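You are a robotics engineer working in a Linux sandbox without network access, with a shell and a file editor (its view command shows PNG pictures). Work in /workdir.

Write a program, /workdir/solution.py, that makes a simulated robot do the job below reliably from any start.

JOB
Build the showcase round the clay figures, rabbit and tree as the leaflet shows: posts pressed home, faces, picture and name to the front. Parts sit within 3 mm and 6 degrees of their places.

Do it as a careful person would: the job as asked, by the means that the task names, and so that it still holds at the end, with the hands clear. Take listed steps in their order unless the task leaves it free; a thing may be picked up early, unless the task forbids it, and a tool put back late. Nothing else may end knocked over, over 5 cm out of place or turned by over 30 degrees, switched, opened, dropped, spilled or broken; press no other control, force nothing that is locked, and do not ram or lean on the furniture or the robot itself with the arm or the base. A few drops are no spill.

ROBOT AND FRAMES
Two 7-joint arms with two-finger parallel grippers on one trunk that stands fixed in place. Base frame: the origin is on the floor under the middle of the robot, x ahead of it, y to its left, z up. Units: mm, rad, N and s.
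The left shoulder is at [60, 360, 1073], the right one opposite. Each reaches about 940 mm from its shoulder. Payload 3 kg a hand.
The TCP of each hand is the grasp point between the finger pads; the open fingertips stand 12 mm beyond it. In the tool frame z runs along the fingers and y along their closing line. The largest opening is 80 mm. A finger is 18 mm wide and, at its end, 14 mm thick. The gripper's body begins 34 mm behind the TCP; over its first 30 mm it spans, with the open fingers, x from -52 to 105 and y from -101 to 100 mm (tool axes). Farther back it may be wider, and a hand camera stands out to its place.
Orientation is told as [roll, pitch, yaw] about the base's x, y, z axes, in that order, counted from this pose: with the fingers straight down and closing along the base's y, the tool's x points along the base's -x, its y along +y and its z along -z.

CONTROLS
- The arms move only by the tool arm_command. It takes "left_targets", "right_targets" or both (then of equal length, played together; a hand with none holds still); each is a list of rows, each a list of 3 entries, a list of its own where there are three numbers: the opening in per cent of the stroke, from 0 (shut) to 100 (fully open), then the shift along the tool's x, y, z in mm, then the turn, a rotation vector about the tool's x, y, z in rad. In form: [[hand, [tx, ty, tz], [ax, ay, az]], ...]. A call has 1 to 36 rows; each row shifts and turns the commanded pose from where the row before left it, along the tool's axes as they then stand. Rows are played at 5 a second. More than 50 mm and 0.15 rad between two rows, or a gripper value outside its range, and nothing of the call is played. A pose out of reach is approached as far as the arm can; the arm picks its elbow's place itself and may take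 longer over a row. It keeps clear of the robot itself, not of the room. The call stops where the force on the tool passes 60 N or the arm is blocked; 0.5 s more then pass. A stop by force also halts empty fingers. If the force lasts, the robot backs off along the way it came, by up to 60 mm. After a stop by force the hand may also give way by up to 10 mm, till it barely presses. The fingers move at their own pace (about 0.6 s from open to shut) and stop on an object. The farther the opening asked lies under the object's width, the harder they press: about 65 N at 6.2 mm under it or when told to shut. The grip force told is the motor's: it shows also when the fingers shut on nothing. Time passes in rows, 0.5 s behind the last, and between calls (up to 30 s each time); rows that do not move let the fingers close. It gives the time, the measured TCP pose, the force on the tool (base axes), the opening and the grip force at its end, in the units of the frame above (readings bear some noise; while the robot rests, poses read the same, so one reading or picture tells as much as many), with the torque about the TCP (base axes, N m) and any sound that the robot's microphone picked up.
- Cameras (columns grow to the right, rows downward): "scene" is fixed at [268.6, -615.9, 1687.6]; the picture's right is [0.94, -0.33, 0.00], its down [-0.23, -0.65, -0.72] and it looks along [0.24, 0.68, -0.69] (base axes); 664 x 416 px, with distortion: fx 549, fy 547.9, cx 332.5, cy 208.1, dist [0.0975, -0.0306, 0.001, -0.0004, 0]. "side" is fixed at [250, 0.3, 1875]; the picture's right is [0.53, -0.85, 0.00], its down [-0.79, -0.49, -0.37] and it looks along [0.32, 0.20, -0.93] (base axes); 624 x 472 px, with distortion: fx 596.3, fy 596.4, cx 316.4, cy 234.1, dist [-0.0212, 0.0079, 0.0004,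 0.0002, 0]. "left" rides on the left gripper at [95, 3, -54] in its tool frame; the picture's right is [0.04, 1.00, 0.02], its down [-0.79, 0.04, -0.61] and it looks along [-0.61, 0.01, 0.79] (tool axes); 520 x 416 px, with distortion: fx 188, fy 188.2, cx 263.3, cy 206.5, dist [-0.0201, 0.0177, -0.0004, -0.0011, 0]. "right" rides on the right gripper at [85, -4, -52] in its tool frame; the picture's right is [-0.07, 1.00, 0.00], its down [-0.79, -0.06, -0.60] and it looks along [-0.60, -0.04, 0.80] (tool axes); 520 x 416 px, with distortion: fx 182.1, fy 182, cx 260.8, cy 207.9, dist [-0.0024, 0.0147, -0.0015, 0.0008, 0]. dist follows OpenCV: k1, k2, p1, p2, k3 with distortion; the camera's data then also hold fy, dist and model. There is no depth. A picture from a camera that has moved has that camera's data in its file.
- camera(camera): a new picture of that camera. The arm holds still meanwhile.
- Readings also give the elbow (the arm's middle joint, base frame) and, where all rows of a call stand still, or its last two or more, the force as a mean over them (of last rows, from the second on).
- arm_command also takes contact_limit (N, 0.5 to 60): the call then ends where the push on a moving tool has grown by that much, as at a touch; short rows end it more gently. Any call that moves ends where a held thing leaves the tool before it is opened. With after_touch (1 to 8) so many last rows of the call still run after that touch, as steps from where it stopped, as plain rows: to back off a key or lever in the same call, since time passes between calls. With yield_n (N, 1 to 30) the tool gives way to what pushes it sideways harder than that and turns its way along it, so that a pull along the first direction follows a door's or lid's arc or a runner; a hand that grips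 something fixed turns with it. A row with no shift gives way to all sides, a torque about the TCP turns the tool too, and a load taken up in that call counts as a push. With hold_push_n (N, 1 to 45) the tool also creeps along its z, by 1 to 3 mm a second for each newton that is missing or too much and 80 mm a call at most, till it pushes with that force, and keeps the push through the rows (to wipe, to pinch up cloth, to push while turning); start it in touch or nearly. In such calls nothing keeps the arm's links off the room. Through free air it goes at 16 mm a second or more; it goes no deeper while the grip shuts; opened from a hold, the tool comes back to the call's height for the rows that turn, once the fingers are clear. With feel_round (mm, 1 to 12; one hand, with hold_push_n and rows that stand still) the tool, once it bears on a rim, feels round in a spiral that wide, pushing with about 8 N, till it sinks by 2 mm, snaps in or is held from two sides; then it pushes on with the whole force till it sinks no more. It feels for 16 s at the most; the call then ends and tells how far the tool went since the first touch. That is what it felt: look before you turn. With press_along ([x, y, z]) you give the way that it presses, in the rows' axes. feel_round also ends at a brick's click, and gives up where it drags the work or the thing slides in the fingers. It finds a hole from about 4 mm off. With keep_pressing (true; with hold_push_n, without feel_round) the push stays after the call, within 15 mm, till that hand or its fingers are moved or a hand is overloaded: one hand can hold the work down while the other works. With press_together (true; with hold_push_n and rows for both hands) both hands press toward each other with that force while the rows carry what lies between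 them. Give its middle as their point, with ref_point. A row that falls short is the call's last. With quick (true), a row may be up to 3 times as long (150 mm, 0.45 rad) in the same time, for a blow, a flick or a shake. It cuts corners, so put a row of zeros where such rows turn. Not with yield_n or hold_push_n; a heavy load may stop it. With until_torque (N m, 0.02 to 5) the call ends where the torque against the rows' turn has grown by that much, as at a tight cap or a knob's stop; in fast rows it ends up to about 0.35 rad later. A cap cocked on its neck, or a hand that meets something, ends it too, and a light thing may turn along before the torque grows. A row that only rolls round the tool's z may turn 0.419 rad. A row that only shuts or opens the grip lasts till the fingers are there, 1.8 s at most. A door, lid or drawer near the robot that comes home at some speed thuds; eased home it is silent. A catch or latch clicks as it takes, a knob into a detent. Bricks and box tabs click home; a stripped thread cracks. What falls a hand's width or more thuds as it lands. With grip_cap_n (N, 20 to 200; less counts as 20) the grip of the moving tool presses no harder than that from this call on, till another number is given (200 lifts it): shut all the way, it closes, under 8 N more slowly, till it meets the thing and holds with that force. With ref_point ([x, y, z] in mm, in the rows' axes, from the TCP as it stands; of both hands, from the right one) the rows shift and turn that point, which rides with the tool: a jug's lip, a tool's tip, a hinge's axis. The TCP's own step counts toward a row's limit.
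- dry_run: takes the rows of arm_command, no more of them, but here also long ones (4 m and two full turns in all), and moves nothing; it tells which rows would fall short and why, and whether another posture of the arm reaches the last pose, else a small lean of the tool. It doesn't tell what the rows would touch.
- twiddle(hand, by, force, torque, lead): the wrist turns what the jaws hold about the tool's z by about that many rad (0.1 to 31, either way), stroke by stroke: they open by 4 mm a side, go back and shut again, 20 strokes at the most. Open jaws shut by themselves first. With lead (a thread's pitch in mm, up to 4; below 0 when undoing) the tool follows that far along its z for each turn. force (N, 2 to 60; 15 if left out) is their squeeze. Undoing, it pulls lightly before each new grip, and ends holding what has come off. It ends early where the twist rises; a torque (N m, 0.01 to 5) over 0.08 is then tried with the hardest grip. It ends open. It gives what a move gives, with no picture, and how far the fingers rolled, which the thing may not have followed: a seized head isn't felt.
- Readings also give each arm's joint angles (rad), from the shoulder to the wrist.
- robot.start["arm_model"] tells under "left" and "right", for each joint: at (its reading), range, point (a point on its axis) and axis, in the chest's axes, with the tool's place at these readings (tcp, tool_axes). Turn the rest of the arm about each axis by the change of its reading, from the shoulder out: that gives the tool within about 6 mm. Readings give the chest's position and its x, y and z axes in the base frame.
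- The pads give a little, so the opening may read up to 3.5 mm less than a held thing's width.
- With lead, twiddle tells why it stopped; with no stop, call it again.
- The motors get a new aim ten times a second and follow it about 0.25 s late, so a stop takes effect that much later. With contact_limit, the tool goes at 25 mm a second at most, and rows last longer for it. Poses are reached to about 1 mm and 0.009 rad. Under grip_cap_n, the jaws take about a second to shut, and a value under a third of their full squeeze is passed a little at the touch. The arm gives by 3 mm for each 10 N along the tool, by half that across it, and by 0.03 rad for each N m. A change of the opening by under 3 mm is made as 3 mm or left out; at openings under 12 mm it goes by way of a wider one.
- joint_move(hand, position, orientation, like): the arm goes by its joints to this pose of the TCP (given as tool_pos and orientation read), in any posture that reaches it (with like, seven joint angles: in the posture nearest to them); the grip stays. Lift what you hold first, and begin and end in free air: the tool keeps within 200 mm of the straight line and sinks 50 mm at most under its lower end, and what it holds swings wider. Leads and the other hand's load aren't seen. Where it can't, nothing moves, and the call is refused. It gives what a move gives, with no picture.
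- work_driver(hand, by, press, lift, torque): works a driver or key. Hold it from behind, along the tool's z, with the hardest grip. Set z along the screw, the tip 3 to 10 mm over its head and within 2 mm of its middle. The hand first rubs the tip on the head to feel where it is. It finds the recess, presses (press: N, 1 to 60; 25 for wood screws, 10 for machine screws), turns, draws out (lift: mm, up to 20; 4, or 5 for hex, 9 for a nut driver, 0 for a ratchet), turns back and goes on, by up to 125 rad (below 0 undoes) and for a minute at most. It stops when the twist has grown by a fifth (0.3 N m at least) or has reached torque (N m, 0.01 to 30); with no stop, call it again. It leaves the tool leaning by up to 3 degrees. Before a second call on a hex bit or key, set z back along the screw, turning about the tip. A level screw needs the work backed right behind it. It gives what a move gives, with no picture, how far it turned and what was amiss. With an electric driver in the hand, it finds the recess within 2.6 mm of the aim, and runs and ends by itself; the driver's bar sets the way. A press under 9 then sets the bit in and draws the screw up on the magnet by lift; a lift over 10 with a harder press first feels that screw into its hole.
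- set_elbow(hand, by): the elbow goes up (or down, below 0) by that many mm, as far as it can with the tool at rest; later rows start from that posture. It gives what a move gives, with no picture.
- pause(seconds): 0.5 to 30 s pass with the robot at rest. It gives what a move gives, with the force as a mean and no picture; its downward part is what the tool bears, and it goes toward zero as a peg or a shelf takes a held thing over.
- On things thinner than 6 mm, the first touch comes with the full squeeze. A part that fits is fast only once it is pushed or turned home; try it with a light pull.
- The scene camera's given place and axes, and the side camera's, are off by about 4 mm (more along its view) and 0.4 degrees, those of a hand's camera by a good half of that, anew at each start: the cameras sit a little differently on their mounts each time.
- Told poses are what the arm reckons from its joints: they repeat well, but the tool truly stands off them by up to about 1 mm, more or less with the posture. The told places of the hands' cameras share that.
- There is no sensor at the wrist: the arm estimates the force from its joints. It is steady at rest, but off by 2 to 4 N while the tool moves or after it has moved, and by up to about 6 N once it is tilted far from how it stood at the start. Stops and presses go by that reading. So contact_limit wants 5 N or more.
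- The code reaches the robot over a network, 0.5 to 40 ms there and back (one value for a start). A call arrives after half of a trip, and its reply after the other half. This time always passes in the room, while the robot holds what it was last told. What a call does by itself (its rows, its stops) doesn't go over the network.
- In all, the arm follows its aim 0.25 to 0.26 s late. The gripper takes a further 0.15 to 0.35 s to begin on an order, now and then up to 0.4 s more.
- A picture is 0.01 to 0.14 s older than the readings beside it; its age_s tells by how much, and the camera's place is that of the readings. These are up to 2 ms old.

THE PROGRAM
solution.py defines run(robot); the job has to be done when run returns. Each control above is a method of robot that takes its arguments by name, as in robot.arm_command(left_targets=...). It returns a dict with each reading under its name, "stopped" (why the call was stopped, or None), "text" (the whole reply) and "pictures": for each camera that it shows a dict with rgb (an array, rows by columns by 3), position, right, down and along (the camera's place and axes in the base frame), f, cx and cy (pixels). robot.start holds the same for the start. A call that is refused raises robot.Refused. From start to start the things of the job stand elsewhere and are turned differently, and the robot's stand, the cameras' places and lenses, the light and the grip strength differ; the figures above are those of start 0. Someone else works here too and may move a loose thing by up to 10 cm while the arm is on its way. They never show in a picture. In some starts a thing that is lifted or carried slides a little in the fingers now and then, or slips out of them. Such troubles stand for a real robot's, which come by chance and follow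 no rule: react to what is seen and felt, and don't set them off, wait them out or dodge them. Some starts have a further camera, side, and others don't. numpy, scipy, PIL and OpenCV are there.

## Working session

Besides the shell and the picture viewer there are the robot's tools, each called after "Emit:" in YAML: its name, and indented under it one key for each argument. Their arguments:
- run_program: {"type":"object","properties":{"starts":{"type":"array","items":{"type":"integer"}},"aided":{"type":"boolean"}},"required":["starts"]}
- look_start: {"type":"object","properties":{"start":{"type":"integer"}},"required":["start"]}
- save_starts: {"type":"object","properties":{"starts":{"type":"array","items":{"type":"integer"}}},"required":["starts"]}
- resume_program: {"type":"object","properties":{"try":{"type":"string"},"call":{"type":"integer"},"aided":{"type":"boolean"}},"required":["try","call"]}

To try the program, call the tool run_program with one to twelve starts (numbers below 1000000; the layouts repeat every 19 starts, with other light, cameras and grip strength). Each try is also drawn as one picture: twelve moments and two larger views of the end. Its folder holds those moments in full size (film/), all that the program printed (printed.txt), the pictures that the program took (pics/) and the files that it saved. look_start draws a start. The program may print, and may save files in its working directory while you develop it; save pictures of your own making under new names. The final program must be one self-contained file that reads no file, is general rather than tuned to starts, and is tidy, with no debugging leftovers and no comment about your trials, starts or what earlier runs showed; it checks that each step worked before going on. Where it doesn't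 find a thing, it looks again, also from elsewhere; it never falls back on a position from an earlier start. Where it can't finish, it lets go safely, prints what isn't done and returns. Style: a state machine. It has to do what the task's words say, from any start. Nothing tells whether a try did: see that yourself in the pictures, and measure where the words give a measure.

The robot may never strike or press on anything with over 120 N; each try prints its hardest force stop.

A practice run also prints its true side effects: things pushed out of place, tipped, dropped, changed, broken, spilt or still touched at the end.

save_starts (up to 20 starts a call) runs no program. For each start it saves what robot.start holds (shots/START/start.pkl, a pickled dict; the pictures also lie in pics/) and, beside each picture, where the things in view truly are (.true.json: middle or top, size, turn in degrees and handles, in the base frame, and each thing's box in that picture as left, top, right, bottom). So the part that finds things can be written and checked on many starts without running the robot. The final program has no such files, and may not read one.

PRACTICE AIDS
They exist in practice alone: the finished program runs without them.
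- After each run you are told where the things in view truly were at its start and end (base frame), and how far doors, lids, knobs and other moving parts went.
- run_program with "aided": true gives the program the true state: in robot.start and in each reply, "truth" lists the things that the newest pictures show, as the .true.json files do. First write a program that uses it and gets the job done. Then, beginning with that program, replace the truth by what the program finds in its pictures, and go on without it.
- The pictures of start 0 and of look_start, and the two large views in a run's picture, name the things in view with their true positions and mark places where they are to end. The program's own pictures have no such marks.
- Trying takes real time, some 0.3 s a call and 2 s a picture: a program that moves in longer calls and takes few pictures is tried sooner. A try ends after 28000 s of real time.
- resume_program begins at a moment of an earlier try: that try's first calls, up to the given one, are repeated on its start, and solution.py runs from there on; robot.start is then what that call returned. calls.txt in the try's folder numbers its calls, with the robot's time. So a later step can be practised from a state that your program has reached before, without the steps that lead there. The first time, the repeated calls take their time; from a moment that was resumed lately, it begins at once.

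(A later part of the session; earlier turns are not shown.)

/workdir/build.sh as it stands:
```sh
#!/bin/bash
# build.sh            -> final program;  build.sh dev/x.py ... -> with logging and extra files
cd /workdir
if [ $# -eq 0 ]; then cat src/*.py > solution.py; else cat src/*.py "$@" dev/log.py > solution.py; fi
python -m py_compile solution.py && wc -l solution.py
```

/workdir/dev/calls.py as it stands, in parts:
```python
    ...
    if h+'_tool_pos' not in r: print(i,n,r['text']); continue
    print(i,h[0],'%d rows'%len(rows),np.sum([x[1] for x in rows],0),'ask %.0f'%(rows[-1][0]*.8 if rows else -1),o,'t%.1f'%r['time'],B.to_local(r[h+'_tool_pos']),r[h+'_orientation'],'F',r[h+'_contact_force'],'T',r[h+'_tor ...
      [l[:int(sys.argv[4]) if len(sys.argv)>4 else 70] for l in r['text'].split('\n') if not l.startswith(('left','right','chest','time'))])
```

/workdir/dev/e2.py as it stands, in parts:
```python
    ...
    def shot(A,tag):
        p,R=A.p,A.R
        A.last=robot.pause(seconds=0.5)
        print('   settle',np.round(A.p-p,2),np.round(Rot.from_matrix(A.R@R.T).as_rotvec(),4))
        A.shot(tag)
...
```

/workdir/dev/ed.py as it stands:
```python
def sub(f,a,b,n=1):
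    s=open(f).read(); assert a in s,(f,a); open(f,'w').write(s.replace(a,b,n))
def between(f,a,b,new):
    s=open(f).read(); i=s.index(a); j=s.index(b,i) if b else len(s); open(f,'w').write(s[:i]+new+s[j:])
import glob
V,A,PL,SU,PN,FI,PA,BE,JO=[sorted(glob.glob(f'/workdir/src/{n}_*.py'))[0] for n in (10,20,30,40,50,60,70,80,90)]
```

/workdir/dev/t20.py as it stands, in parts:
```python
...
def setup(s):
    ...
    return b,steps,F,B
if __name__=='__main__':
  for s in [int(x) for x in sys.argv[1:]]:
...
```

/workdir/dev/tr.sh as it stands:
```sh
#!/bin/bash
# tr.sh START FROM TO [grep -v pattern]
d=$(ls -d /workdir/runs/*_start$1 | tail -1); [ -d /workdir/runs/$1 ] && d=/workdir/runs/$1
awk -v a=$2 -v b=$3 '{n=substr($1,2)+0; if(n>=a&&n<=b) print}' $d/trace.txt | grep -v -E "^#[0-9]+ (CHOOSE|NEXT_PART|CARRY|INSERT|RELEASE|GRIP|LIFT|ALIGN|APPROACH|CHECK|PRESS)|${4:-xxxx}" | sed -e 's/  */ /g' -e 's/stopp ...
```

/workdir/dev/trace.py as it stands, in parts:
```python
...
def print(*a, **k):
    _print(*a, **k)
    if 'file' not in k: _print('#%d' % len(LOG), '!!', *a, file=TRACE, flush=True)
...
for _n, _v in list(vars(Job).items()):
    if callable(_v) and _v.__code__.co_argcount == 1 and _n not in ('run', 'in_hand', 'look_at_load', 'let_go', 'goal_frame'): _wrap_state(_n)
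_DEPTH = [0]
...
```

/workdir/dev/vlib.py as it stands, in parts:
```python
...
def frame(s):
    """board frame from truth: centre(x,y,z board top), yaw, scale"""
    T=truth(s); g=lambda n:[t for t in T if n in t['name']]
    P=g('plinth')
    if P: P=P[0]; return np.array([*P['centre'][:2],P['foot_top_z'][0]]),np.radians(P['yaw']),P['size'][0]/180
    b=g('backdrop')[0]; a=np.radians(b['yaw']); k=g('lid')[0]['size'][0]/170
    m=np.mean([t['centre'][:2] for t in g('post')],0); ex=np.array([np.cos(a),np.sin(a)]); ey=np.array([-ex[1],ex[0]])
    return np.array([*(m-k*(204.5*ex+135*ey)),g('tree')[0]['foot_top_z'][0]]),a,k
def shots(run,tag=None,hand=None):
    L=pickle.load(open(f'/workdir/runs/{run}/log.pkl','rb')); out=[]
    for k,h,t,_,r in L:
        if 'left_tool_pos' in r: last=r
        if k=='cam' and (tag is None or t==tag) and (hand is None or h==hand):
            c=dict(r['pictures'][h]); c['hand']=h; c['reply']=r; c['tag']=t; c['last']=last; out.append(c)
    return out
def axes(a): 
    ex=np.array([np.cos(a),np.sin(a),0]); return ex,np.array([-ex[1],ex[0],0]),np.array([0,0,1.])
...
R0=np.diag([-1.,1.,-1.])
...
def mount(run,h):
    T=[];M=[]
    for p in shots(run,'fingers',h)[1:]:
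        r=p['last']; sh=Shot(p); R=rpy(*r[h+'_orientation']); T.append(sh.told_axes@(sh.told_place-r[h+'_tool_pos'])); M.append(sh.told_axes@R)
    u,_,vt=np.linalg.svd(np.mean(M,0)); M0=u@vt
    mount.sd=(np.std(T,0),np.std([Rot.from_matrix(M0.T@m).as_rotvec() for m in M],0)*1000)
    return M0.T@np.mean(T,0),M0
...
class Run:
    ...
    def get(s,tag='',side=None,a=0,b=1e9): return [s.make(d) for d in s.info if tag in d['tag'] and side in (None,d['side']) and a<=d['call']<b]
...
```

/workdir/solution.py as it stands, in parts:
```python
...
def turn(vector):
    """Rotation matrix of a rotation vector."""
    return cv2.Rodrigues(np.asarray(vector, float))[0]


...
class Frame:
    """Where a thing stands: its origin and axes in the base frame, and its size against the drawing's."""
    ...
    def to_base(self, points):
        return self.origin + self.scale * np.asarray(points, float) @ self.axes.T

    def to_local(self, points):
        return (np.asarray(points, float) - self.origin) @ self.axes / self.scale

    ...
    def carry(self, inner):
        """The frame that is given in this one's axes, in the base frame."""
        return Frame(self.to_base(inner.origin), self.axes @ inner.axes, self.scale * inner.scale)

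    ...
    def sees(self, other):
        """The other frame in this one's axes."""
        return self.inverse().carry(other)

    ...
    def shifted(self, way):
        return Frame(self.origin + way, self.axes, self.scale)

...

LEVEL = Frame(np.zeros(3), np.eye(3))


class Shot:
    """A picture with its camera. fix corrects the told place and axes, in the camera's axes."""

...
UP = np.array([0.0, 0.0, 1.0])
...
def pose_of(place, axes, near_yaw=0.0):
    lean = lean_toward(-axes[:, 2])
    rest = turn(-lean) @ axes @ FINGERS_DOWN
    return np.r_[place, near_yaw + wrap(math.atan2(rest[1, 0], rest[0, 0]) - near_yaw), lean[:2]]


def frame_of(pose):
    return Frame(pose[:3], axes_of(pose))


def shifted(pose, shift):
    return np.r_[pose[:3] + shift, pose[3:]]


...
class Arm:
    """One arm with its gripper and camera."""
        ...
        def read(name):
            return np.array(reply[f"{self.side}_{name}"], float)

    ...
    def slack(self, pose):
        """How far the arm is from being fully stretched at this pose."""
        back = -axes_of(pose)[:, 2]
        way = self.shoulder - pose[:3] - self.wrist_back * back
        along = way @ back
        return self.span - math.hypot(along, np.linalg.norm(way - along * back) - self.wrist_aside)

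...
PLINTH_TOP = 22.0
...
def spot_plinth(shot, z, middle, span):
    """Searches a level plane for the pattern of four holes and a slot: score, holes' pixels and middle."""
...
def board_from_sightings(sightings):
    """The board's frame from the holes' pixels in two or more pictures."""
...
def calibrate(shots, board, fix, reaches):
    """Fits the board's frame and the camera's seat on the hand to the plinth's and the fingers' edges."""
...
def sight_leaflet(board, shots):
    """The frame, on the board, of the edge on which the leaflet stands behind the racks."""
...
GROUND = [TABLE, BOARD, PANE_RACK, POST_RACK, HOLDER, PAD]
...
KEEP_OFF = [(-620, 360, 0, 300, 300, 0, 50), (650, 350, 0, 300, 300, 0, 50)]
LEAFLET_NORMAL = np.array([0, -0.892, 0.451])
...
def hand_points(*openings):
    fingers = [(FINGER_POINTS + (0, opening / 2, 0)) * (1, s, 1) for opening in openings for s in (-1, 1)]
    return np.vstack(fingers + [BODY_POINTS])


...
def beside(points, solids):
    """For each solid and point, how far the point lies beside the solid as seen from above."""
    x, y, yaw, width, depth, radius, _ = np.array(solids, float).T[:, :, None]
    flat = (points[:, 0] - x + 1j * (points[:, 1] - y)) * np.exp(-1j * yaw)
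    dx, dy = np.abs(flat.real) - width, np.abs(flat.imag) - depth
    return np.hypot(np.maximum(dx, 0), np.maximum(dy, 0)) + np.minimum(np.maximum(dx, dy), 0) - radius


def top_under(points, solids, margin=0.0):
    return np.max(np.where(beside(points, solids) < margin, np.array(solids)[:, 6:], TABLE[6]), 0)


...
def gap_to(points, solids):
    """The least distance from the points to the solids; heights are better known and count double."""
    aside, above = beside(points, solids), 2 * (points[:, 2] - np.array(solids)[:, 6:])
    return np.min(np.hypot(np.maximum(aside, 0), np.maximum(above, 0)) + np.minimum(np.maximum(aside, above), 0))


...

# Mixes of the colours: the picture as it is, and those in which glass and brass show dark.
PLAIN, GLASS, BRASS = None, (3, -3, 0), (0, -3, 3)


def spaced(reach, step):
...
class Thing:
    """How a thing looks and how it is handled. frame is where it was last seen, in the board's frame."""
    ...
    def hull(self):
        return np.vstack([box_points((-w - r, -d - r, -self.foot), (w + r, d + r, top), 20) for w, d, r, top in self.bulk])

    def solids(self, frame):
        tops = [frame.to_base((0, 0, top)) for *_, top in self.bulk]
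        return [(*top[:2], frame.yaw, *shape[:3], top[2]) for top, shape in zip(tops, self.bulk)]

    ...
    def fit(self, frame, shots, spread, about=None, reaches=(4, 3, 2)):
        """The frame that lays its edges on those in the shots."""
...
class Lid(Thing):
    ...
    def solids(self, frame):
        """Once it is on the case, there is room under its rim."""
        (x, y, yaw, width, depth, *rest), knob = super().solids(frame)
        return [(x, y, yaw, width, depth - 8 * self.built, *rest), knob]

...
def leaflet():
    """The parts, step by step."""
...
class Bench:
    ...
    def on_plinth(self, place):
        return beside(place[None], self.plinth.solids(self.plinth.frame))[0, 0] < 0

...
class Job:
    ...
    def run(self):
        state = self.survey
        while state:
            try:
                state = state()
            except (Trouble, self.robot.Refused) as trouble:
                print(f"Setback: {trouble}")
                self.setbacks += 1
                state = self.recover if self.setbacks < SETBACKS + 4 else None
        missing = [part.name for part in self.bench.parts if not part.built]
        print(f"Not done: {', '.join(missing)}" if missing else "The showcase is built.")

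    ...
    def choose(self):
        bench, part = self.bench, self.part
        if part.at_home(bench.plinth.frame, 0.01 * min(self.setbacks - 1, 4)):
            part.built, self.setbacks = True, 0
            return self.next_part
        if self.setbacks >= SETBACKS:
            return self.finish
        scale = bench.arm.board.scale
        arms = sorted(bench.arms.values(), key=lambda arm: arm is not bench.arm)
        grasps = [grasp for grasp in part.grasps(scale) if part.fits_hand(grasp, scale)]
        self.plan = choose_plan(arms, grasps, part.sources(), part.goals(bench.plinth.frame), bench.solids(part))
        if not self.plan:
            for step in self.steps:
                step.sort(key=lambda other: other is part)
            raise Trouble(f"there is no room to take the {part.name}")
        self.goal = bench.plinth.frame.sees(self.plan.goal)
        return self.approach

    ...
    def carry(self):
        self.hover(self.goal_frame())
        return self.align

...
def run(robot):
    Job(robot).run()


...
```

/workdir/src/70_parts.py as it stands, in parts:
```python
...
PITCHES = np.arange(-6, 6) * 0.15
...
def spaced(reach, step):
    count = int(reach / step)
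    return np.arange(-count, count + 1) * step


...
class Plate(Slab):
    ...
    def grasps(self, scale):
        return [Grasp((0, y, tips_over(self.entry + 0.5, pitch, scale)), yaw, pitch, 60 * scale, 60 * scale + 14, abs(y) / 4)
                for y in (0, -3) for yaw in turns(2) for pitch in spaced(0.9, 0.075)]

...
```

```bash
cd /workdir && cat > dev/names.py <<'EOF'
import symtable, builtins, sys, ast, re
src=open('/workdir/solution.py').read(); top=symtable.symtable(src,'s','exec')
known={s.get_name() for s in top.get_symbols() if s.is_assigned() or s.is_imported() or s.is_namespace()}|set(dir(builtins))
def walk(t):
    for s in t.get_symbols():
        if s.is_global() and s.is_referenced() and s.get_name() not in known: print('UNDEFINED',s.get_name(),'in',t.get_name())
    for c in t.get_children(): walk(c)
walk(top)
import glob
own=''.join(open(f).read() for f in sorted(glob.glob('/workdir/src/*.py')))
names={n.name for n in ast.walk(ast.parse(own)) if isinstance(n,(ast.FunctionDef,ast.ClassDef))}|set(re.findall(r'\b[A-Z][A-Z_]{2,}\b',own))
for n in names:
    if len(re.findall(r'\b%s\b'%n,own))<2 and n!='TCP': print('unused',n)
for i,l in enumerate(own.split('\n')):
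    if len(l)>128: print('long line',i+1,len(l))
EOF
echo 'python dev/names.py' >> build.sh
cat > /tmp/e.py <<'EOF'
exec(open('/workdir/dev/ed.py').read())
sub(PA,'''
# Mixes of the colours: the picture as it is, and those in which glass and brass show dark.
PLAIN, GLASS, BRASS = None, (3, -3, 0), (0, -3, 3)
''','')
sub(V,'''LEVEL = Frame(np.zeros(3), np.eye(3))
''','''LEVEL = Frame(np.zeros(3), np.eye(3))

# Mixes of the colours: the picture as it is, and those in which glass, brass and paper show dark.
PLAIN, GLASS, BRASS, PAPER = None, (3, -3, 0), (0, -3, 3), (3, 0, -3)
''')
EOF
python /tmp/e.py; ./build.sh dev/trace.py
cat > dev/mock.py <<'EOF'
# kinematic mock of the robot: exercises the state machine, reports near misses and reach failures.  mock.py [-v] STARTS
__n=__name__; __name__='x'
exec(open('/workdir/dev/t20.py').read())
VERB='-v' in sys.argv
class Stub:
    def without(s,b): return s
class Fake:
    class Refused(Exception): pass
    def __init__(s,n):
        b,steps,F,B=setup(n); s.start=b.arm.robot.start; s.B=B; s.F=F; s.leaflet=b.arm.leaflet; s.plinth=b.plinth; s.F[s.plinth]=LEVEL
        s.tool={k:frame_of(a.pose) for k,a in b.arms.items()}; s.open={k:80. for k in b.arms}; s.arms=b.arms; s.load=None; s.calls=s.pics=0; s.worst={}; s.hook=None; s.last=None
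    def reply(s,stopped=None,heard=None):
        r=dict(stopped=stopped,heard=heard,time=0)
        for k,t in s.tool.items():
            r.update({k+'_tool_pos':t.origin,k+'_orientation':Rot.from_matrix(t.axes@R0).as_euler('xyz'),k+'_contact_force':[0,0,0],k+'_torque':[0,0,0],k+'_opening':s.open[k]})
        return r
    def flag(s,what,v):
        key=(s.job.part.name[:6] if s.job.part else '',s.state,what); s.worst[key]=min(v,s.worst.get(key,99))
    def arm_command(s,contact_limit=None,grip_cap_n=None,**kw):
        s.calls+=1; (key,rows),=kw.items(); k=key.split('_')[0]; assert 1<=len(rows)<=36; heard=None
        assert s.calls<3000
        for g,t,a in rows:
            assert np.linalg.norm(t)<=50 and np.linalg.norm(a)<=.15 and 0<=g<=100
            T=s.tool[k]=Frame(s.tool[k].to_base(t),s.tool[k].axes@turn(a)); L=s.B.sees(T); g*=.8
            if g==0 and not s.load:
                G=s.job.plan.grasp; p=min(s.F,key=lambda p:np.linalg.norm(s.F[p].to_base(G.point)-L.origin)+99*(p.name!=s.job.part.name))
                if np.linalg.norm(s.F[p].to_base(G.point)-L.origin)<10: s.load=p; s.held=L.sees(s.F[p]); s.open[k]=G.width
                else: s.open[k]=0
            elif g>0:
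                s.open[k]=g
                if s.load and s.load.guided and s.job.bench.on_plinth(s.F[s.load].origin): s.F[s.load].origin[2]=PLINTH_TOP
                s.load=None
            if s.load:
                s.F[s.load]=L.carry(s.held)
                if s.load.snaps and contact_limit and contact_limit>=30 and s.F[s.load].origin[2]<PLINTH_TOP and s.state=='press':
                    d=(PLINTH_TOP-s.F[s.load].origin[2])*UP; s.F[s.load]=s.F[s.load].shifted(d); s.tool[k]=T.shifted(d*s.B.scale); return s.reply('touch','snap')
                if contact_limit and (T.axes@t)[2]<0:
                    f=s.F[s.load]; p=s.load
                    floor=p.home.origin[2] if s.job.bench.on_plinth(f.origin) else p.nest[1] if p.nest and beside(f.origin[None],p.nest[:1])[0,0]<0 else top_under(f.origin[None],GROUND)[0]+p.foot
                    if f.origin[2]<floor: d=(floor-f.origin[2])*UP; s.F[p]=f.shifted(d); s.tool[k]=T.shifted(d*s.B.scale); return s.reply('touch')
            sl=s.arms[k].slack(pose_of(T.origin,T.axes))
            if sl<0: s.flag('reach',sl)
            P=L.to_base(hand_points(s.open[k]))
            if P[:,2].min()<170:
                for p,f in s.F.items():
                    if p is s.load or (p.name==getattr(s.job.part,'name','') and s.state in ('grip','release')): continue
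                    Q=P if not s.load or s.state not in ('carry',) else np.vstack([P,s.F[s.load].to_base(s.load.hull())])
                    Q=f.to_local(Q); Q=Q[Q[:,2]>-p.foot-1]
                    d=gap_to(Q,Thing.solids(p,LEVEL)) if len(Q) else 99
                    if d<2.5: s.flag(p.name[:6],d)
                d=gap_to(P,GROUND+KEEP_OFF)
                if d<2.5: s.flag('ground',d)
            d=np.min(s.leaflet.to_local(P)@LEAFLET_NORMAL)
            if d<5: s.flag('leaflet',d)
        return s.reply()
def _look(a):
    a.robot.pics+=1; st=Stub(); st.tool=frame_of(a.pose); st.place=st.tool.to_base((90,0,-53)); return st
Arm.look=_look
def survey(arm,g): arm.board,arm.leaflet=W.B,W.leaflet
def _measure(p,frame,shots):
    f=min([W.B.carry(f) for q,f in W.F.items() if q.name==p.name],key=lambda f:np.linalg.norm(f.origin-frame.origin))
    return (1.0,f) if np.linalg.norm(f.origin-frame.origin)<12 else (0.0,frame)
def _search(p,board,shots,near,reach,taken,*a):
    for q,f in W.F.items():
        if q.name==p.name and np.abs(f.origin[:2]-near[:2]).max()<reach+20 and np.all(beside(f.origin[None],KEEP_OFF+taken)>4): yield f
def _all(c): return [c]+[x for s in c.__subclasses__() for x in _all(s)]
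for c in _all(Thing): c.measure=_measure; c.search=_search; c.measure_held=lambda p,held,shot:(1.0,shot.tool.sees(W.B.carry(W.F[W.load])))
def _wrap(name):
    old=getattr(Job,name)
    def st(j):
        W.job=j; W.state=name
        if W.hook: W.hook(W,name)
        if VERB: print(name,j.part and j.part.name)
        return old(j)
    setattr(Job,name,st)
for n,v in list(vars(Job).items()):
    if callable(v) and v.__code__.co_argcount==1 and n not in ('run','in_hand','look_at_load','let_go','goal_frame'): _wrap(n)
def trial(n,hook=None):
    global W
    import io,contextlib
    W=Fake(n); W.hook=hook; o=io.StringIO()
    if VERB: run(W)
    else:
        with contextlib.redirect_stdout(o): run(W)
    print(n,'calls',W.calls,'pics',W.pics,o.getvalue().replace('Setback: ','').replace('there is no room to take the','NOROOM').replace('\n','; '),' '.join('%s/%s/%s:%.0f'%(*k,v) for k,v in W.worst.items()),flush=True)
if __n=='__main__':
    for n in [int(x) for x in sys.argv[1:] if x[0]!='-']: trial(n)
EOF
export OMP_NUM_THREADS=1 && (timeout 550 python dev/mock.py 0 1 2 3 4 5 6 7 8 9 > /tmp/o1 2>&1 & timeout 550 python dev/mock.py 10 11 12 13 14 15 16 17 18 > /tmp/o2 2>&1; wait; cat /tmp/o1 /tmp/o2)
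cat > /tmp/b.py <<'EOF'
exec(open('/workdir/dev/vlib.py').read())
for s in (306,307,312,308,311,322):
    R=Run(s); S=R.get('','right'); 
    sc,px,pl=spot_plinth(S[0],790,(620,20),(220,320)); sc2,px2,pl=spot_plinth(S[1],790,pl,(220,320))
    B=board_from_sightings([(S[0],px),(S[1],px2)]); B,fix,fit=calibrate(S[:2],B,S[-1].fix,(6,4,2)); B,fix,fit=calibrate(S,B,fix,(5,3,2))
    f=sight_leaflet(B,S[:4]); print(s,s%19,'%.2f'%fit.share,f.origin,np.degrees(f.yaw).round(1))
EOF
python /tmp/b.py
```

```text
1759 solution.py
unused BORDER_REPLICATE
unused INTER_LINEAR
unused WARP_INVERSE_MAP
unused MORPH_ELLIPSE
unused INTER_CUBIC
unused MORPH_BLACKHAT
0 calls 351 pics 134 The showcase is built.;  
1 calls 346 pics 134 The showcase is built.;  
2 calls 347 pics 134 The showcase is built.;  rabbit/grip/tree:2
3 calls 353 pics 134 The showcase is built.;  
4 calls 390 pics 158 NOROOM post; NOROOM post; NOROOM post; NOROOM post; NOROOM post; NOROOM post; The showcase is built.;  name p/insert/lid:-2 name p/release/lid:-2
5 calls 347 pics 134 The showcase is built.;  
6 calls 89 pics 51 NOROOM rabbit; NOROOM rabbit; NOROOM rabbit; NOROOM rabbit; NOROOM rabbit; NOROOM rabbit; NOROOM rabbit; Not done: rabbit, pink figure, purple figure, post, post, post, post, backdrop, narrow pane, narrow pane, wide pane, lid, name plate;  
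7 calls 347 pics 134 The showcase is built.;  
8 calls 355 pics 134 The showcase is built.;  name p/insert/lid:-2 name p/release/lid:-2
9 calls 349 pics 134 The showcase is built.;  name p/insert/lid:1 name p/release/lid:1
10 calls 347 pics 134 The showcase is built.;  
11 calls 352 pics 145 NOROOM wide pane; NOROOM wide pane; NOROOM wide pane; NOROOM wide pane; NOROOM wide pane; NOROOM wide pane; Not done: wide pane, lid, name plate;  purple/grip/tree:2 backdr/insert/post:-1 backdr/release/post:-1 backdr/release/tree:-4
12 calls 352 pics 134 The showcase is built.;  name p/insert/lid:-2 name p/release/lid:-2
13 calls 345 pics 134 The showcase is built.;  name p/insert/lid:-2 name p/release/lid:-2
14 calls 355 pics 140 NOROOM rabbit; The showcase is built.;  
15 calls 347 pics 134 The showcase is built.;  
16 calls 348 pics 134 The showcase is built.;  
17 calls 346 pics 134 The showcase is built.;  
18 calls 352 pics 134 The showcase is built.;  name p/insert/lid:-2 name p/release/lid:-2
306 2 0.96 [  0. 205. -12.] 6.3
307 3 0.95 [  0.  209.5 -12. ] 4.6
312 8 0.86 [  0.  197.5 -12. ] 1.7
308 4 0.97 [  0.  242.5 -12. ] 7.4
311 7 0.98 [  0.  182.5 -12. ] 0.6
322 18 0.97 [  0.  206.5 -12. ] 5.2
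```

```bash
cd /workdir && cat > /tmp/e.py <<'EOF'
exec(open('/workdir/dev/ed.py').read())
sub(PA,'for pitch in spaced(0.9, 0.075)]','for pitch in (*PITCHES[PITCHES < 0.5], 0.75, 0.8)]')
sub('/workdir/dev/names.py',"r'\\b[A-Z][A-Z_]{2,}\\b'","r'(?<!\\.)\\b[A-Z][A-Z_]{2,}\\b'")
EOF
python /tmp/e.py; ./build.sh dev/trace.py
export OMP_NUM_THREADS=1 && (timeout 550 python dev/mock.py 2 4 9 > /tmp/o1 2>&1 & timeout 550 python dev/mock.py 12 13 18 > /tmp/o2 2>&1; wait; cat /tmp/o1 /tmp/o2)
```

```text
1759 solution.py
2 calls 347 pics 134 The showcase is built.;  rabbit/grip/tree:2
4 calls 390 pics 158 NOROOM post; NOROOM post; NOROOM post; NOROOM post; NOROOM post; NOROOM post; The showcase is built.;  
9 calls 349 pics 134 The showcase is built.;  
12 calls 352 pics 134 The showcase is built.;  
13 calls 345 pics 134 The showcase is built.;  
18 calls 352 pics 134 The showcase is built.;  
```

Emit:
run_program:
  starts: [306,307,312,308,311,322]
  aided: true

```text
start 306: the program ran to its end; ended at 956 s after 482 calls; force stops 0; side effects: none; picture: runs/017_start306/film.png
truly, at the start (base frame, mm): pink clay figure middle [626.0, 174.0, 803.0], turned -98.0 degrees; purple clay figure middle [736.0, -48.0, 803.0], turned -7.0 degrees; green clay tree middle [570.0, 86.0, 805.0], turned -29.0 degrees; white clay rabbit middle [578.0, 140.0, 788.0], turned -27.0 degrees; painted blue backdrop middle [741.0, 109.0, 816.0], turned -102.0 degrees; wide clear pane middle [786.0, 100.0, 816.0], turned -102.0 degrees; narrow clear pane middle [696.0, 119.0, 816.0], turned -102.0 degrees; narrow clear pane middle [651.0, 128.0, 816.0], turned -102.0 degrees; showcase lid middle [511.0, -272.0, 785.0], turned 98.0 degrees; gold name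 plate middle [638.0, -289.0, 779.0], turned 78.0 degrees; grooved corner post middle [713.0, -232.0, 827.0], turned 79.0 degrees; grooved corner post middle [704.0, -278.0, 827.0], turned 85.0 degrees; grooved corner post middle [694.0, -324.0, 827.0], turned -94.0 degrees; grooved corner post middle [684.0, -371.0, 827.0], turned 78.0 degrees; oblong showcase plinth middle [606.0, -67.0, 774.0], turned -102.0 degrees; showcase work board middle [636.0, -79.0, 764.0], turned -102.0 degrees
truly, at the end (base frame, mm): pink clay figure middle [620.0, -25.0, 821.0], turned -102.0 degrees; purple clay figure middle [611.0, -67.0, 821.0], turned -103.0 degrees; green clay tree middle [632.0, -119.0, 823.0], turned -65.0 degrees; white clay rabbit middle [586.0, -109.0, 805.0], turned -102.0 degrees; painted blue backdrop middle [670.0, -81.0, 835.0], turned -102.0 degrees; wide clear pane middle [569.0, -58.0, 835.0], turned -102.0 degrees; narrow clear pane middle [637.0, 6.0, 835.0], turned -12.0 degrees; narrow clear pane middle [603.0, -144.0, 835.0], turned -12.0 degrees; showcase lid middle [619.0, -69.0, 901.0], turned 77.0 degrees; gold name plate middle [547.0, -54.0, 791.0], turned -102.0 degrees; grooved corner post middle [553.0, -133.0, 835.0], turned 78.0 degrees; grooved corner post middle [585.0, 17.0, 835.0], turned 78.0 degrees; grooved corner post middle [653.0, -155.0, 835.0], turned -102.0 degrees; grooved corner post middle [686.0, -5.0, 835.0], turned 78.0 degrees; teal t-shirt middle [677.0, -589.0, 772.0], its own corners (two of the hem, then the upper outer ends) [[624.0, -601.0, 753.0], [683.0, -584.0, 752.0], [697.0, -656.0, 751.0], [659.0, -467.0, 751.0]], the middle of its top edge [729.0, -564.0, 752.0], 22% lying open
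The showcase is built.
cpu 55 calls 482 shots 140

start 307: the program ran to its end; ended at 535 s after 254 calls; force stops 0; side effects: none; picture: runs/017_start307/film.png
truly, at the start (base frame, mm): pink clay figure middle [518.0, 336.0, 789.0], turned 72.0 degrees; purple clay figure middle [724.0, 248.0, 789.0], turned 88.0 degrees; green clay tree middle [545.0, 270.0, 792.0], turned 140.0 degrees; white clay rabbit middle [502.0, 392.0, 775.0], turned 125.0 degrees; painted blue backdrop middle [724.0, 365.0, 802.0], turned -78.0 degrees; wide clear pane middle [685.0, 357.0, 802.0], turned -78.0 degrees; narrow clear pane middle [641.0, 348.0, 802.0], turned -78.0 degrees; narrow clear pane middle [597.0, 338.0, 802.0], turned -78.0 degrees; showcase lid middle [629.0, -76.0, 772.0], turned -55.0 degrees; gold name plate middle [749.0, -38.0, 766.0], turned 102.0 degrees; grooved corner post middle [794.0, 42.0, 813.0], turned -166.0 degrees; grooved corner post middle [803.0, -3.0, 813.0], turned 102.0 degrees; grooved corner post middle [812.0, -48.0, 813.0], turned 107.0 degrees; grooved corner post middle [822.0, -93.0, 813.0], turned 102.0 degrees; oblong showcase plinth middle [634.0, 147.0, 761.0], turned -78.0 degrees; showcase work board middle [664.0, 148.0, 752.0], turned -78.0 degrees
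truly, at the end (base frame, mm): pink clay figure middle [628.0, 188.0, 806.0], turned -78.0 degrees; purple clay figure middle [637.0, 147.0, 806.0], turned -77.0 degrees; green clay tree middle [675.0, 111.0, 809.0], turned 110.0 degrees; white clay rabbit middle [631.0, 101.0, 792.0], turned -78.0 degrees; painted blue backdrop middle [724.0, 365.0, 802.0], turned -78.0 degrees; wide clear pane middle [685.0, 357.0, 802.0], turned -78.0 degrees; narrow clear pane middle [641.0, 348.0, 802.0], turned -78.0 degrees; narrow clear pane middle [597.0, 339.0, 802.0], turned -78.0 degrees; showcase lid middle [629.0, -76.0, 772.0], turned -55.0 degrees; gold name plate middle [749.0, -38.0, 766.0], turned 102.0 degrees; grooved corner post middle [794.0, 42.0, 813.0], turned -166.0 degrees; grooved corner post middle [803.0, -3.0, 813.0], turned 102.0 degrees; grooved corner post middle [812.0, -48.0, 813.0], turned 107.0 degrees; grooved corner post middle [822.0, -93.0, 813.0], turned 102.0 degrees; apple doll arm middle [661.0, 580.0, 759.0], turned -78.0 degrees; pink doll bodice middle [658.0, 657.0, 763.0], turned -78.0 degrees
Setback: the right arm did not get there (it fell short)
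Setback: the right arm did not get there (it fell short)
Setback: the right arm did not get there (it fell short)
Setback: the right arm did not get there (it fell short)
Setback: the right arm did not get there (it fell short)
Setback: the right arm did not get there (it fell short)
Not done: post, post, post, post, backdrop, narrow pane, narrow pane, wide pane, lid, name plate
cpu 28 calls 254 shots 84

start 312: the program ran to its end; ended at 1360 s after 624 calls; force stops 0; side effects: none; picture: runs/017_start312/film.png
truly, at the start (base frame, mm): pink clay figure middle [491.0, 448.0, 792.0], turned -114.0 degrees; purple clay figure middle [519.0, 377.0, 792.0], turned -66.0 degrees; green clay tree middle [513.0, 324.0, 794.0], turned 41.0 degrees; white clay rabbit middle [710.0, 309.0, 778.0], turned 67.0 degrees; painted blue backdrop middle [705.0, 415.0, 804.0], turned -81.0 degrees; wide clear pane middle [663.0, 409.0, 804.0], turned -81.0 degrees; narrow clear pane middle [620.0, 402.0, 804.0], turned -81.0 degrees; narrow clear pane middle [577.0, 396.0, 804.0], turned -81.0 degrees; showcase lid middle [586.0, 3.0, 776.0], turned 115.0 degrees; gold name plate middle [704.0, 28.0, 769.0], turned 99.0 degrees; grooved corner post middle [750.0, 103.0, 814.0], turned 100.0 degrees; grooved corner post middle [757.0, 59.0, 814.0], turned 11.0 degrees; grooved corner post middle [764.0, 16.0, 814.0], turned 99.0 degrees; grooved corner post middle [770.0, -28.0, 814.0], turned 99.0 degrees; apple doll arm middle [652.0, 641.0, 764.0], turned -81.0 degrees; oblong showcase plinth middle [603.0, 211.0, 765.0], turned -81.0 degrees
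truly, at the end (base frame, mm): pink clay figure middle [601.0, 251.0, 808.0], turned -82.0 degrees; purple clay figure middle [607.0, 212.0, 808.0], turned -82.0 degrees; green clay tree middle [642.0, 174.0, 810.0], turned 101.0 degrees; white clay rabbit middle [599.0, 168.0, 794.0], turned -81.0 degrees; painted blue backdrop middle [662.0, 219.0, 822.0], turned -82.0 degrees; wide clear pane middle [568.0, 205.0, 822.0], turned -82.0 degrees; narrow clear pane middle [604.0, 283.0, 822.0], turned 8.0 degrees; narrow clear pane middle [624.0, 141.0, 822.0], turned 8.0 degrees; showcase lid middle [615.0, 212.0, 883.0], turned -82.0 degrees; gold name plate middle [688.0, -9.0, 756.0], turned 133.0 degrees; grooved corner post middle [651.0, 290.0, 822.0], turned 99.0 degrees; grooved corner post middle [673.0, 148.0, 822.0], turned 9.0 degrees; grooved corner post middle [578.0, 134.0, 822.0], turned -172.0 degrees; grooved corner post middle [557.0, 276.0, 822.0], turned 99.0 degrees; apple doll arm middle [652.0, 641.0, 764.0], turned -81.0 degrees; oblong showcase plinth middle [605.0, 211.0, 765.0], turned -82.0 degrees
Setback: the right arm did not get there (stopped in row 6 (right hand): the held thing left the tool; the commanded pose is now the measured one)
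Setback: the name plate was not found
Setback: the name plate was not found
Not done: name plate
cpu 115 calls 624 shots 208

start 308: the program ran to its end; ended at 502 s after 242 calls; force stops 0; side effects: none; picture: runs/017_start308/film.png
truly, at the start (base frame, mm): pink clay figure middle [831.0, 207.0, 792.0], turned 39.0 degrees; purple clay figure middle [651.0, 342.0, 792.0], turned -155.0 degrees; green clay tree middle [617.0, 249.0, 794.0], turned 174.0 degrees; white clay rabbit middle [622.0, 294.0, 778.0], turned 76.0 degrees; painted blue backdrop middle [775.0, 308.0, 803.0], turned -88.0 degrees; wide clear pane middle [817.0, 309.0, 803.0], turned -88.0 degrees; narrow clear pane middle [733.0, 306.0, 803.0], turned -88.0 degrees; narrow clear pane middle [691.0, 305.0, 803.0], turned -88.0 degrees; showcase lid middle [655.0, -87.0, 775.0], turned -66.0 degrees; gold name plate middle [769.0, -67.0, 769.0], turned 92.0 degrees; grooved corner post middle [824.0, 0.0, 813.0], turned 92.0 degrees; grooved corner post middle [825.0, -43.0, 813.0], turned 92.0 degrees; grooved corner post middle [826.0, -86.0, 813.0], turned -91.0 degrees; grooved corner post middle [827.0, -129.0, 813.0], turned 92.0 degrees; oblong showcase plinth middle [694.0, 123.0, 765.0], turned -88.0 degrees; showcase work board middle [722.0, 119.0, 756.0], turned -88.0 degrees
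truly, at the end (base frame, mm): pink clay figure middle [831.0, 207.0, 792.0], turned 39.0 degrees; purple clay figure middle [651.0, 342.0, 792.0], turned -155.0 degrees; green clay tree middle [725.0, 83.0, 810.0], turned 148.0 degrees; white clay rabbit middle [683.0, 82.0, 794.0], turned -88.0 degrees; painted blue backdrop middle [776.0, 308.0, 803.0], turned -88.0 degrees; wide clear pane middle [818.0, 309.0, 803.0], turned -88.0 degrees; narrow clear pane middle [734.0, 306.0, 803.0], turned -88.0 degrees; narrow clear pane middle [692.0, 305.0, 803.0], turned -88.0 degrees; showcase lid middle [655.0, -87.0, 775.0], turned -66.0 degrees; gold name plate middle [769.0, -67.0, 769.0], turned 92.0 degrees; grooved corner post middle [824.0, 0.0, 813.0], turned 92.0 degrees; grooved corner post middle [825.0, -43.0, 813.0], turned 92.0 degrees; grooved corner post middle [826.0, -86.0, 813.0], turned -91.0 degrees; grooved corner post middle [827.0, -129.0, 813.0], turned 92.0 degrees
Setback: the pink figure was not found
Setback: the pink figure was not found
Not done: pink figure, purple figure, post, post, post, post, backdrop, narrow pane, narrow pane, wide pane, lid, name plate
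cpu 50 calls 242 shots 98

start 311: the program ran to its end; ended at 1085 s after 561 calls; force stops 0; side effects: none; picture: runs/017_start311/film.png
truly, at the start (base frame, mm): pink clay figure middle [643.0, 204.0, 784.0], turned 118.0 degrees; purple clay figure middle [606.0, 128.0, 784.0], turned 30.0 degrees; green clay tree middle [607.0, 82.0, 787.0], turned -47.0 degrees; white clay rabbit middle [762.0, -50.0, 770.0], turned 129.0 degrees; painted blue backdrop middle [816.0, 110.0, 797.0], turned -102.0 degrees; wide clear pane middle [772.0, 119.0, 797.0], turned -102.0 degrees; narrow clear pane middle [727.0, 128.0, 797.0], turned -102.0 degrees; narrow clear pane middle [683.0, 138.0, 797.0], turned -102.0 degrees; showcase lid middle [558.0, -247.0, 767.0], turned -103.0 degrees; gold name plate middle [671.0, -273.0, 760.0], turned 78.0 degrees; grooved corner post middle [745.0, -216.0, 808.0], turned 78.0 degrees; grooved corner post middle [736.0, -261.0, 808.0], turned 78.0 degrees; grooved corner post middle [726.0, -307.0, 808.0], turned 81.0 degrees; grooved corner post middle [716.0, -352.0, 808.0], turned 81.0 degrees; oblong showcase plinth middle [640.0, -54.0, 755.0], turned -102.0 degrees; showcase work board middle [668.0, -66.0, 746.0], turned -102.0 degrees
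truly, at the end (base frame, mm): pink clay figure middle [654.0, -13.0, 802.0], turned -101.0 degrees; purple clay figure middle [646.0, -55.0, 802.0], turned -99.0 degrees; green clay tree middle [666.0, -105.0, 804.0], turned 11.0 degrees; white clay rabbit middle [622.0, -96.0, 787.0], turned -102.0 degrees; painted blue backdrop middle [703.0, -67.0, 816.0], turned -101.0 degrees; wide clear pane middle [605.0, -47.0, 816.0], turned -101.0 degrees; narrow clear pane middle [638.0, -132.0, 816.0], turned -11.0 degrees; narrow clear pane middle [669.0, 17.0, 816.0], turned -12.0 degrees; showcase lid middle [654.0, -57.0, 880.0], turned -101.0 degrees; gold name plate middle [582.0, -43.0, 773.0], turned -102.0 degrees; grooved corner post middle [688.0, -142.0, 816.0], turned 78.0 degrees; grooved corner post middle [589.0, -121.0, 816.0], turned 78.0 degrees; grooved corner post middle [619.0, 27.0, 816.0], turned 79.0 degrees; grooved corner post middle [718.0, 7.0, 816.0], turned 79.0 degrees; oblong showcase plinth middle [644.0, -55.0, 755.0], turned -101.0 degrees; showcase work board middle [669.0, -66.0, 746.0], turned -102.0 degrees
Setback: the narrow pane slipped out of the fingers
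Setback: the right arm did not get there (it fell short)
Setback: the right arm did not get there (it fell short)
Setback: the right arm did not get there (it fell short)
Setback: the right arm did not get there (it fell short)
Setback: the right arm did not get there (it fell short)
Setback: the right arm did not get there (it fell short)
Setback: the right arm did not get there (it fell short)
Setback: the right arm did not get there (it fell short)
Not done: name plate
cpu 62 calls 561 shots 159

start 322: the program ran to its end; ended at 1073 s after 541 calls; force stops 0; side effects: none; picture: runs/017_start322/film.png
truly, at the start (base frame, mm): pink clay figure middle [515.0, 372.0, 795.0], turned -152.0 degrees; purple clay figure middle [487.0, 342.0, 795.0], turned -70.0 degrees; green clay tree middle [514.0, 273.0, 797.0], turned -48.0 degrees; white clay rabbit middle [705.0, 279.0, 781.0], turned -29.0 degrees; painted blue backdrop middle [648.0, 375.0, 807.0], turned -75.0 degrees; wide clear pane middle [690.0, 386.0, 807.0], turned -75.0 degrees; narrow clear pane middle [606.0, 364.0, 807.0], turned -75.0 degrees; narrow clear pane middle [564.0, 353.0, 807.0], turned -75.0 degrees; showcase lid middle [607.0, -44.0, 779.0], turned -114.0 degrees; gold name plate middle [729.0, -2.0, 772.0], turned 105.0 degrees; grooved corner post middle [768.0, 78.0, 818.0], turned 16.0 degrees; grooved corner post middle [779.0, 35.0, 818.0], turned 105.0 degrees; grooved corner post middle [791.0, -8.0, 818.0], turned 13.0 degrees; grooved corner post middle [802.0, -50.0, 818.0], turned 105.0 degrees; apple doll arm middle [614.0, 606.0, 766.0], turned -75.0 degrees; oblong showcase plinth middle [610.0, 171.0, 768.0], turned -75.0 degrees
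truly, at the end (base frame, mm): pink clay figure middle [604.0, 212.0, 812.0], turned -76.0 degrees; purple clay figure middle [615.0, 173.0, 812.0], turned -75.0 degrees; green clay tree middle [653.0, 140.0, 814.0], turned 8.0 degrees; white clay rabbit middle [611.0, 128.0, 797.0], turned -76.0 degrees; painted blue backdrop middle [668.0, 187.0, 825.0], turned -75.0 degrees; wide clear pane middle [576.0, 162.0, 825.0], turned -75.0 degrees; narrow clear pane middle [641.0, 105.0, 825.0], turned 15.0 degrees; narrow clear pane middle [603.0, 245.0, 825.0], turned 15.0 degrees; showcase lid middle [622.0, 175.0, 887.0], turned 105.0 degrees; gold name plate middle [555.0, 157.0, 784.0], turned -75.0 degrees; grooved corner post middle [594.0, 93.0, 825.0], turned 15.0 degrees; grooved corner post middle [557.0, 232.0, 825.0], turned 105.0 degrees; grooved corner post middle [687.0, 117.0, 825.0], turned -75.0 degrees; grooved corner post middle [650.0, 257.0, 825.0], turned 15.0 degrees; apple doll arm middle [614.0, 606.0, 766.0], turned -75.0 degrees; pink doll bodice middle [607.0, 682.0, 770.0], turned -75.0 degrees
The showcase is built.
cpu 55 calls 541 shots 152
```

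```bash
cd /workdir; dev/tr.sh 307 195 235; echo; dev/tr.sh 311 500 561 | head -60
```

```text
#195 measure post 2 s0.58 (274.1 134.6 13.9) y-0.8 t0.2 d1.1 | true (273.3 134.8 4.3) y-180 t0
#195 plan right (0, 0, 78) yaw 180 pitch -0.90 goal (-75.0 60.1 22.0) y0.0 t0.0 room [2.95 8.03] slack [105. 51.] twist [2.21 1.8 ]
#196 !! Setback: the right arm did not get there (it fell short)
#196 RECOVER 
#199 FIND post t=411
#204 measure post 2 s0.64 (274.2 135.5 13.5) y-1.3 t0.3 d1.0 | true (273.3 134.8 4.3) y-180 t0
#208 measure post 2 s0.58 (273.8 134.6 13.8) y-0.8 t0.1 d1.0 | true (273.3 134.8 4.3) y-180 t0
#208 plan right (0, 0, 78) yaw 180 pitch -0.90 goal (-75.0 60.1 22.0) y0.0 t0.0 room [3.01 8.03] slack [105. 51.] twist [2.21 1.8 ]
#209 !! Setback: the right arm did not get there (it fell short)
#209 RECOVER 
#212 FIND post t=440
#217 measure post 2 s0.65 (274.1 135.7 13.6) y-1.1 t0.2 d1.1 | true (273.3 134.8 4.3) y-180 t0
#221 measure post 2 s0.58 (274.1 134.7 13.6) y-0.7 t0.2 d1.0 | true (273.3 134.8 4.3) y-180 t0
#221 plan right (0, 0, 78) yaw 180 pitch -0.90 goal (-75.0 60.1 22.0) y0.0 t0.0 room [2.95 8.03] slack [104. 51.] twist [2.21 1.8 ]
#222 !! Setback: the right arm did not get there (it fell short)
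#222 RECOVER 
#225 FIND post t=467
#229 measure post 2 s0.64 (274.5 135.9 13.4) y-1.4 t0.3 d1.2 | true (273.3 134.8 4.3) y-180 t0
#233 measure post 2 s0.57 (273.9 134.7 13.7) y-0.7 t0.1 d1.4 | true (273.3 134.8 4.3) y-180 t0
#233 plan right (0, 0, 78) yaw 180 pitch -0.90 goal (-75.0 60.1 22.0) y0.0 t0.0 room [2.98 8.03] slack [104. 51.] twist [2.21 1.8 ]
#234 !! Setback: the right arm did not get there (it fell short)
#234 RECOVER 

#502 opening 59.6 of 60.3 force 50
#505 held name plate s0.59 shift [ 0.87 -0.04 -0.49] turn [-0.05 1.01 0.05] (206.0 73.2 42.1) y-179.5 t1.0 | true (204.9 75.3 41.3) y180 t0
#505 opening 59.6 of 60.3 force 49
#507 opening 59.6 of 60.3 force 50
#508 held name plate s0.62 shift [-1.21 0. 1.12] turn [-0.01 -2.79 0.01] (215.7 -47.0 34.6) y0.3 t2.6 | true (214.5 -46.8 35.3) y-0 t1
#510 play 7.0 h3.42 [215.89 -45.41 36.03] F [-0.1 0.8 1.2] g 59.6 
#511 play 7.0 h-1.18 [215.21 -45.55 31.45] F [-1.6 1. 1.2] g 59.6 
#520 measure plinth 3 s0.58 (1.6 4.3 -0.2) y0.2 t0.0 d1.2 | true (-0.8 4.3 -1.6) y1 t0
#520 measure name plate 3 s0.74 (215.5 -44.8 9.4) y0.7 t0.3 d1.0 front 0.54 | true (214.1 -44.9 8.5) y-0 t0
#520 plan right (0, 0, np.float64(24.333936461814417)) yaw 0 pitch 0.75 goal (1.8 -57.7 15.0) y0.2 t0.0 room [17.44 5. ] slack [363. 255.] twist [-1.1
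#522 measure name plate 1 s0.72 (215.5 -44.1 8.6) y-0.3 t0.3 d1.1 front 0.47 | true (214.1 -44.9 8.5) y-0 t0
#526 opening 59.6 of 60.3 force 50
#529 held name plate s0.63 shift [-0.02 0.08 0.75] turn [ 0.06 0.32 -0.05] (215.1 -45.3 48.7) y0.7 t0.3 | true (214.0 -44.9 48.3) y-0 t0
#529 opening 59.6 of 60.3 force 50
#530 opening 59.6 of 60.3 force 50
#531 held name plate s0.66 shift [ 0.49 -0.09 -0.52] turn [ 0.02 -1.06 -0. ] (1.8 -71.2 48.2) y0.1 t1.2 | true (0.8 -70.7 48.1) y-1 t1
#531 measure plinth 1 s0.58 (0.6 4.1 -1.5) y0.4 t0.1 d1.8 | true (-0.8 4.3 -1.6) y1 t0
#533 play 7.0 h10.86 [ 1.37 -70.54 49.92] F [-1.6 1.8 1.8] g 59.6 
#536 play 7.0 h-1.84 [ 0.94 -58.83 37.28] F [-0.8 0.4 6.9] g 59.6 
#540 !! Setback: the right arm did not get there (it fell short)
#540 RECOVER 
#543 !! Setback: the right arm did not get there (it fell short)
#543 RECOVER 
#546 !! Setback: the right arm did not get there (it fell short)
#546 RECOVER 
#549 !! Setback: the right arm did not get there (it fell short)
#549 RECOVER 
#552 !! Setback: the right arm did not get there (it fell short)
#552 RECOVER 
#555 !! Setback: the right arm did not get there (it fell short)
#555 RECOVER 
#558 !! Setback: the right arm did not get there (it fell short)
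#558 RECOVER 
#561 !! Setback: the right arm did not get there (it fell short)
#561 !! Not done: name plate
#561 !! cpu 62 calls 561 shots 159
```

```bash
cd /workdir && cat > /tmp/b.py <<'EOF'
exec(open('/workdir/dev/vlib.py').read())
R=Run(307); print(R.start['arm_model']['right'])
for s,cs in ((307,(194,195,196)),(311,(538,539,540,541,542))):
    R=Run(s)
    for c in cs:
        n,k,r=R.log[c]
        if n=='arm_command': print(s,c,len(k['right_targets']),r['right_tool_pos'],r['right_orientation'],r['right_joint angles'],r['right_elbow'],[l for l in r['text'].split('\n') if not l.startswith(('left','right_','time','chest','truth'))][:3])
EOF
python /tmp/b.py | cut -c1-1500; dev/tr.sh 307 160 185
```

```text
{'at': [-0.466, -0.38502, 0.00227, 2.47715, 0.00035, 1.04964, -0.46443], 'range': [[-2.86234, 2.86234], [-1.72788, 1.72788], [-2.86234, 2.86234], [0.10472, 3.03687], [-2.86234, 2.86234], [-0.57596, 3.12414], [-3.64774, 2.07694]], 'point': [[60.0, -360.0, 0.0], [60.0, -360.0, 0.0], [-46.0, -306.7, 292.9], [22.3, -340.8, 323.8], [356.9, -508.3, 204.2], [356.9, -508.3, 204.2], [435.5, -547.8, 97.2]], 'axis': [[0.0, 0.0, 1.0], [0.4493, 0.8934, 0.0], [-0.3356, 0.1688, 0.9268], [0.4474, 0.8943, -0.0009], [0.7754, -0.3884, -0.498], [0.4476, 0.8943, -0.0006], [-0.0003, -0.0005, -1.0]], 'slides': [False, False, False, False, False, False, False], 'tcp': [435.5, -547.8, -2.8], 'tool_axes': [[-1.0, -0.0005, 0.0003], [-0.0005, 1.0, -0.0005], [-0.0003, -0.0005, -1.0]]}
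307 195 29 [824.5, -90.9, 897.1] [-0.035, 0.873, -3.021] [-2.473, -0.934, 2.868, 1.496, 0.92, -0.138, -3.641] [309.9, -191.0, 1197.0] ["right joints allow a turn about the tool's z of: [6.109, 0.0]"]
307 196 1 [824.5, -91.0, 897.1] [-0.035, 0.873, -3.021] [-2.473, -0.934, 2.868, 1.496, 0.92, -0.138, -3.641] [309.9, -191.0, 1197.0] ["right joints allow a turn about the tool's z of: [6.109, 0.0]"]
311 538 10 [570.0, -41.9, 822.4] [0.007, -0.738, -0.204] [-1.827, -0.908, 2.597, 1.751, 2.354, -0.375, -1.208] [174.9, -87.9, 1212.0] ["right joints allow a turn about the tool's z of: [3.665, -2.793]"]
311 539 17 [572.1, -43.2, 901.7] [0.009, -0.571, -0.211] [-2.03, -0.712, 2.669, 1.606, 2.831, -0.572, -1.904] [209.9, -142.0, 1263.9] ['right hand out of reach, approached as far as the arm can: row 8 (row 8: joint 5, 6 at its end (1 is at the shoulder); short by 2.0 mm and 0.087 rad)', "right joints allow a turn about the tool's z of: [4.014, -1.745]"]
311 540 1 [571.8, -43.1, 901.7] [0.01, -0.571, -0.211] [-2.032, -0.71, 2.67, 1.606, 2.833, -0.572, -1.906] [209.9, -141.9, 1265.1] ["right joints allow a turn about the tool's z of: [4.014, -1.745]"]
311 541 2 [571.8, -43.1, 901.6] [0.01, -0.571, -0.211] [-2.03, -0.71, 2.67, 1.606, 2.833, -0.572, -1.906] [209.9, -141.9, 1265.1] ["right joints allow a turn about the tool's z of: [4.014, -1.745]"]
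311 542 7 [562.1, -41.7, 915.1] [0.014, -0.576, -0.206] [-1.995, -0.67, 2.653, 1.644, 2.817, -0.576, -1.89] [199.0, -144.9, 1276.1] ['right hand out of reach, approached as far as the arm can: row 4 (row 4: joint 5, 6 at its end (1 is at the shoulder); short by 9.0 mm and 0.0 rad)', "right joints allow a turn about the tool's z of: [3.84, -1.745]"]
#161 play 7.0 h9.25 [-0.96 2.49 88.29] F [ 0.7 -0.7 -1. ] g 26.2 
#162 play 6.0 h3.15 [-1.04 2.61 82.19] F [ 0.7 -1.1 -0.6] g 26.2 stop 6 
#163 play 6.0 h2.95 [-1.06 2.51 81.99] F [ 0.8 -1. -0.5] g 26.2 stop 3 
#174 measure plinth 4 s0.84 (0.0 0.1 0.0) y0.0 t0.0 d0.1 | true (-0.7 -0.4 0.1) y0 t0
#174 measure purple figure 4 s0.94 (0.2 2.8 17.0) y1.0 t0.0 d0.7 | true (-0.0 2.6 17.1) y1 t0
#174 FIND post t=351
#179 search post s0.64 (274.3 135.8 13.4) y-2.0 t0.2 cpu 1.3 | true (273.3 134.8 4.3) y-180 t0
#183 measure post 2 s0.58 (274.0 134.5 14.0) y-0.8 t0.1 d1.5 | true (273.3 134.8 4.3) y-180 t0
#183 plan right (0, 0, 78) yaw 180 pitch -0.90 goal (-75.0 60.1 22.0) y0.0 t0.0 room [3.08 8.03] slack [105. 51.] twist [2.21 1.8 ]
#184 !! Setback: the right arm did not get there (it fell short)
#184 RECOVER 
```

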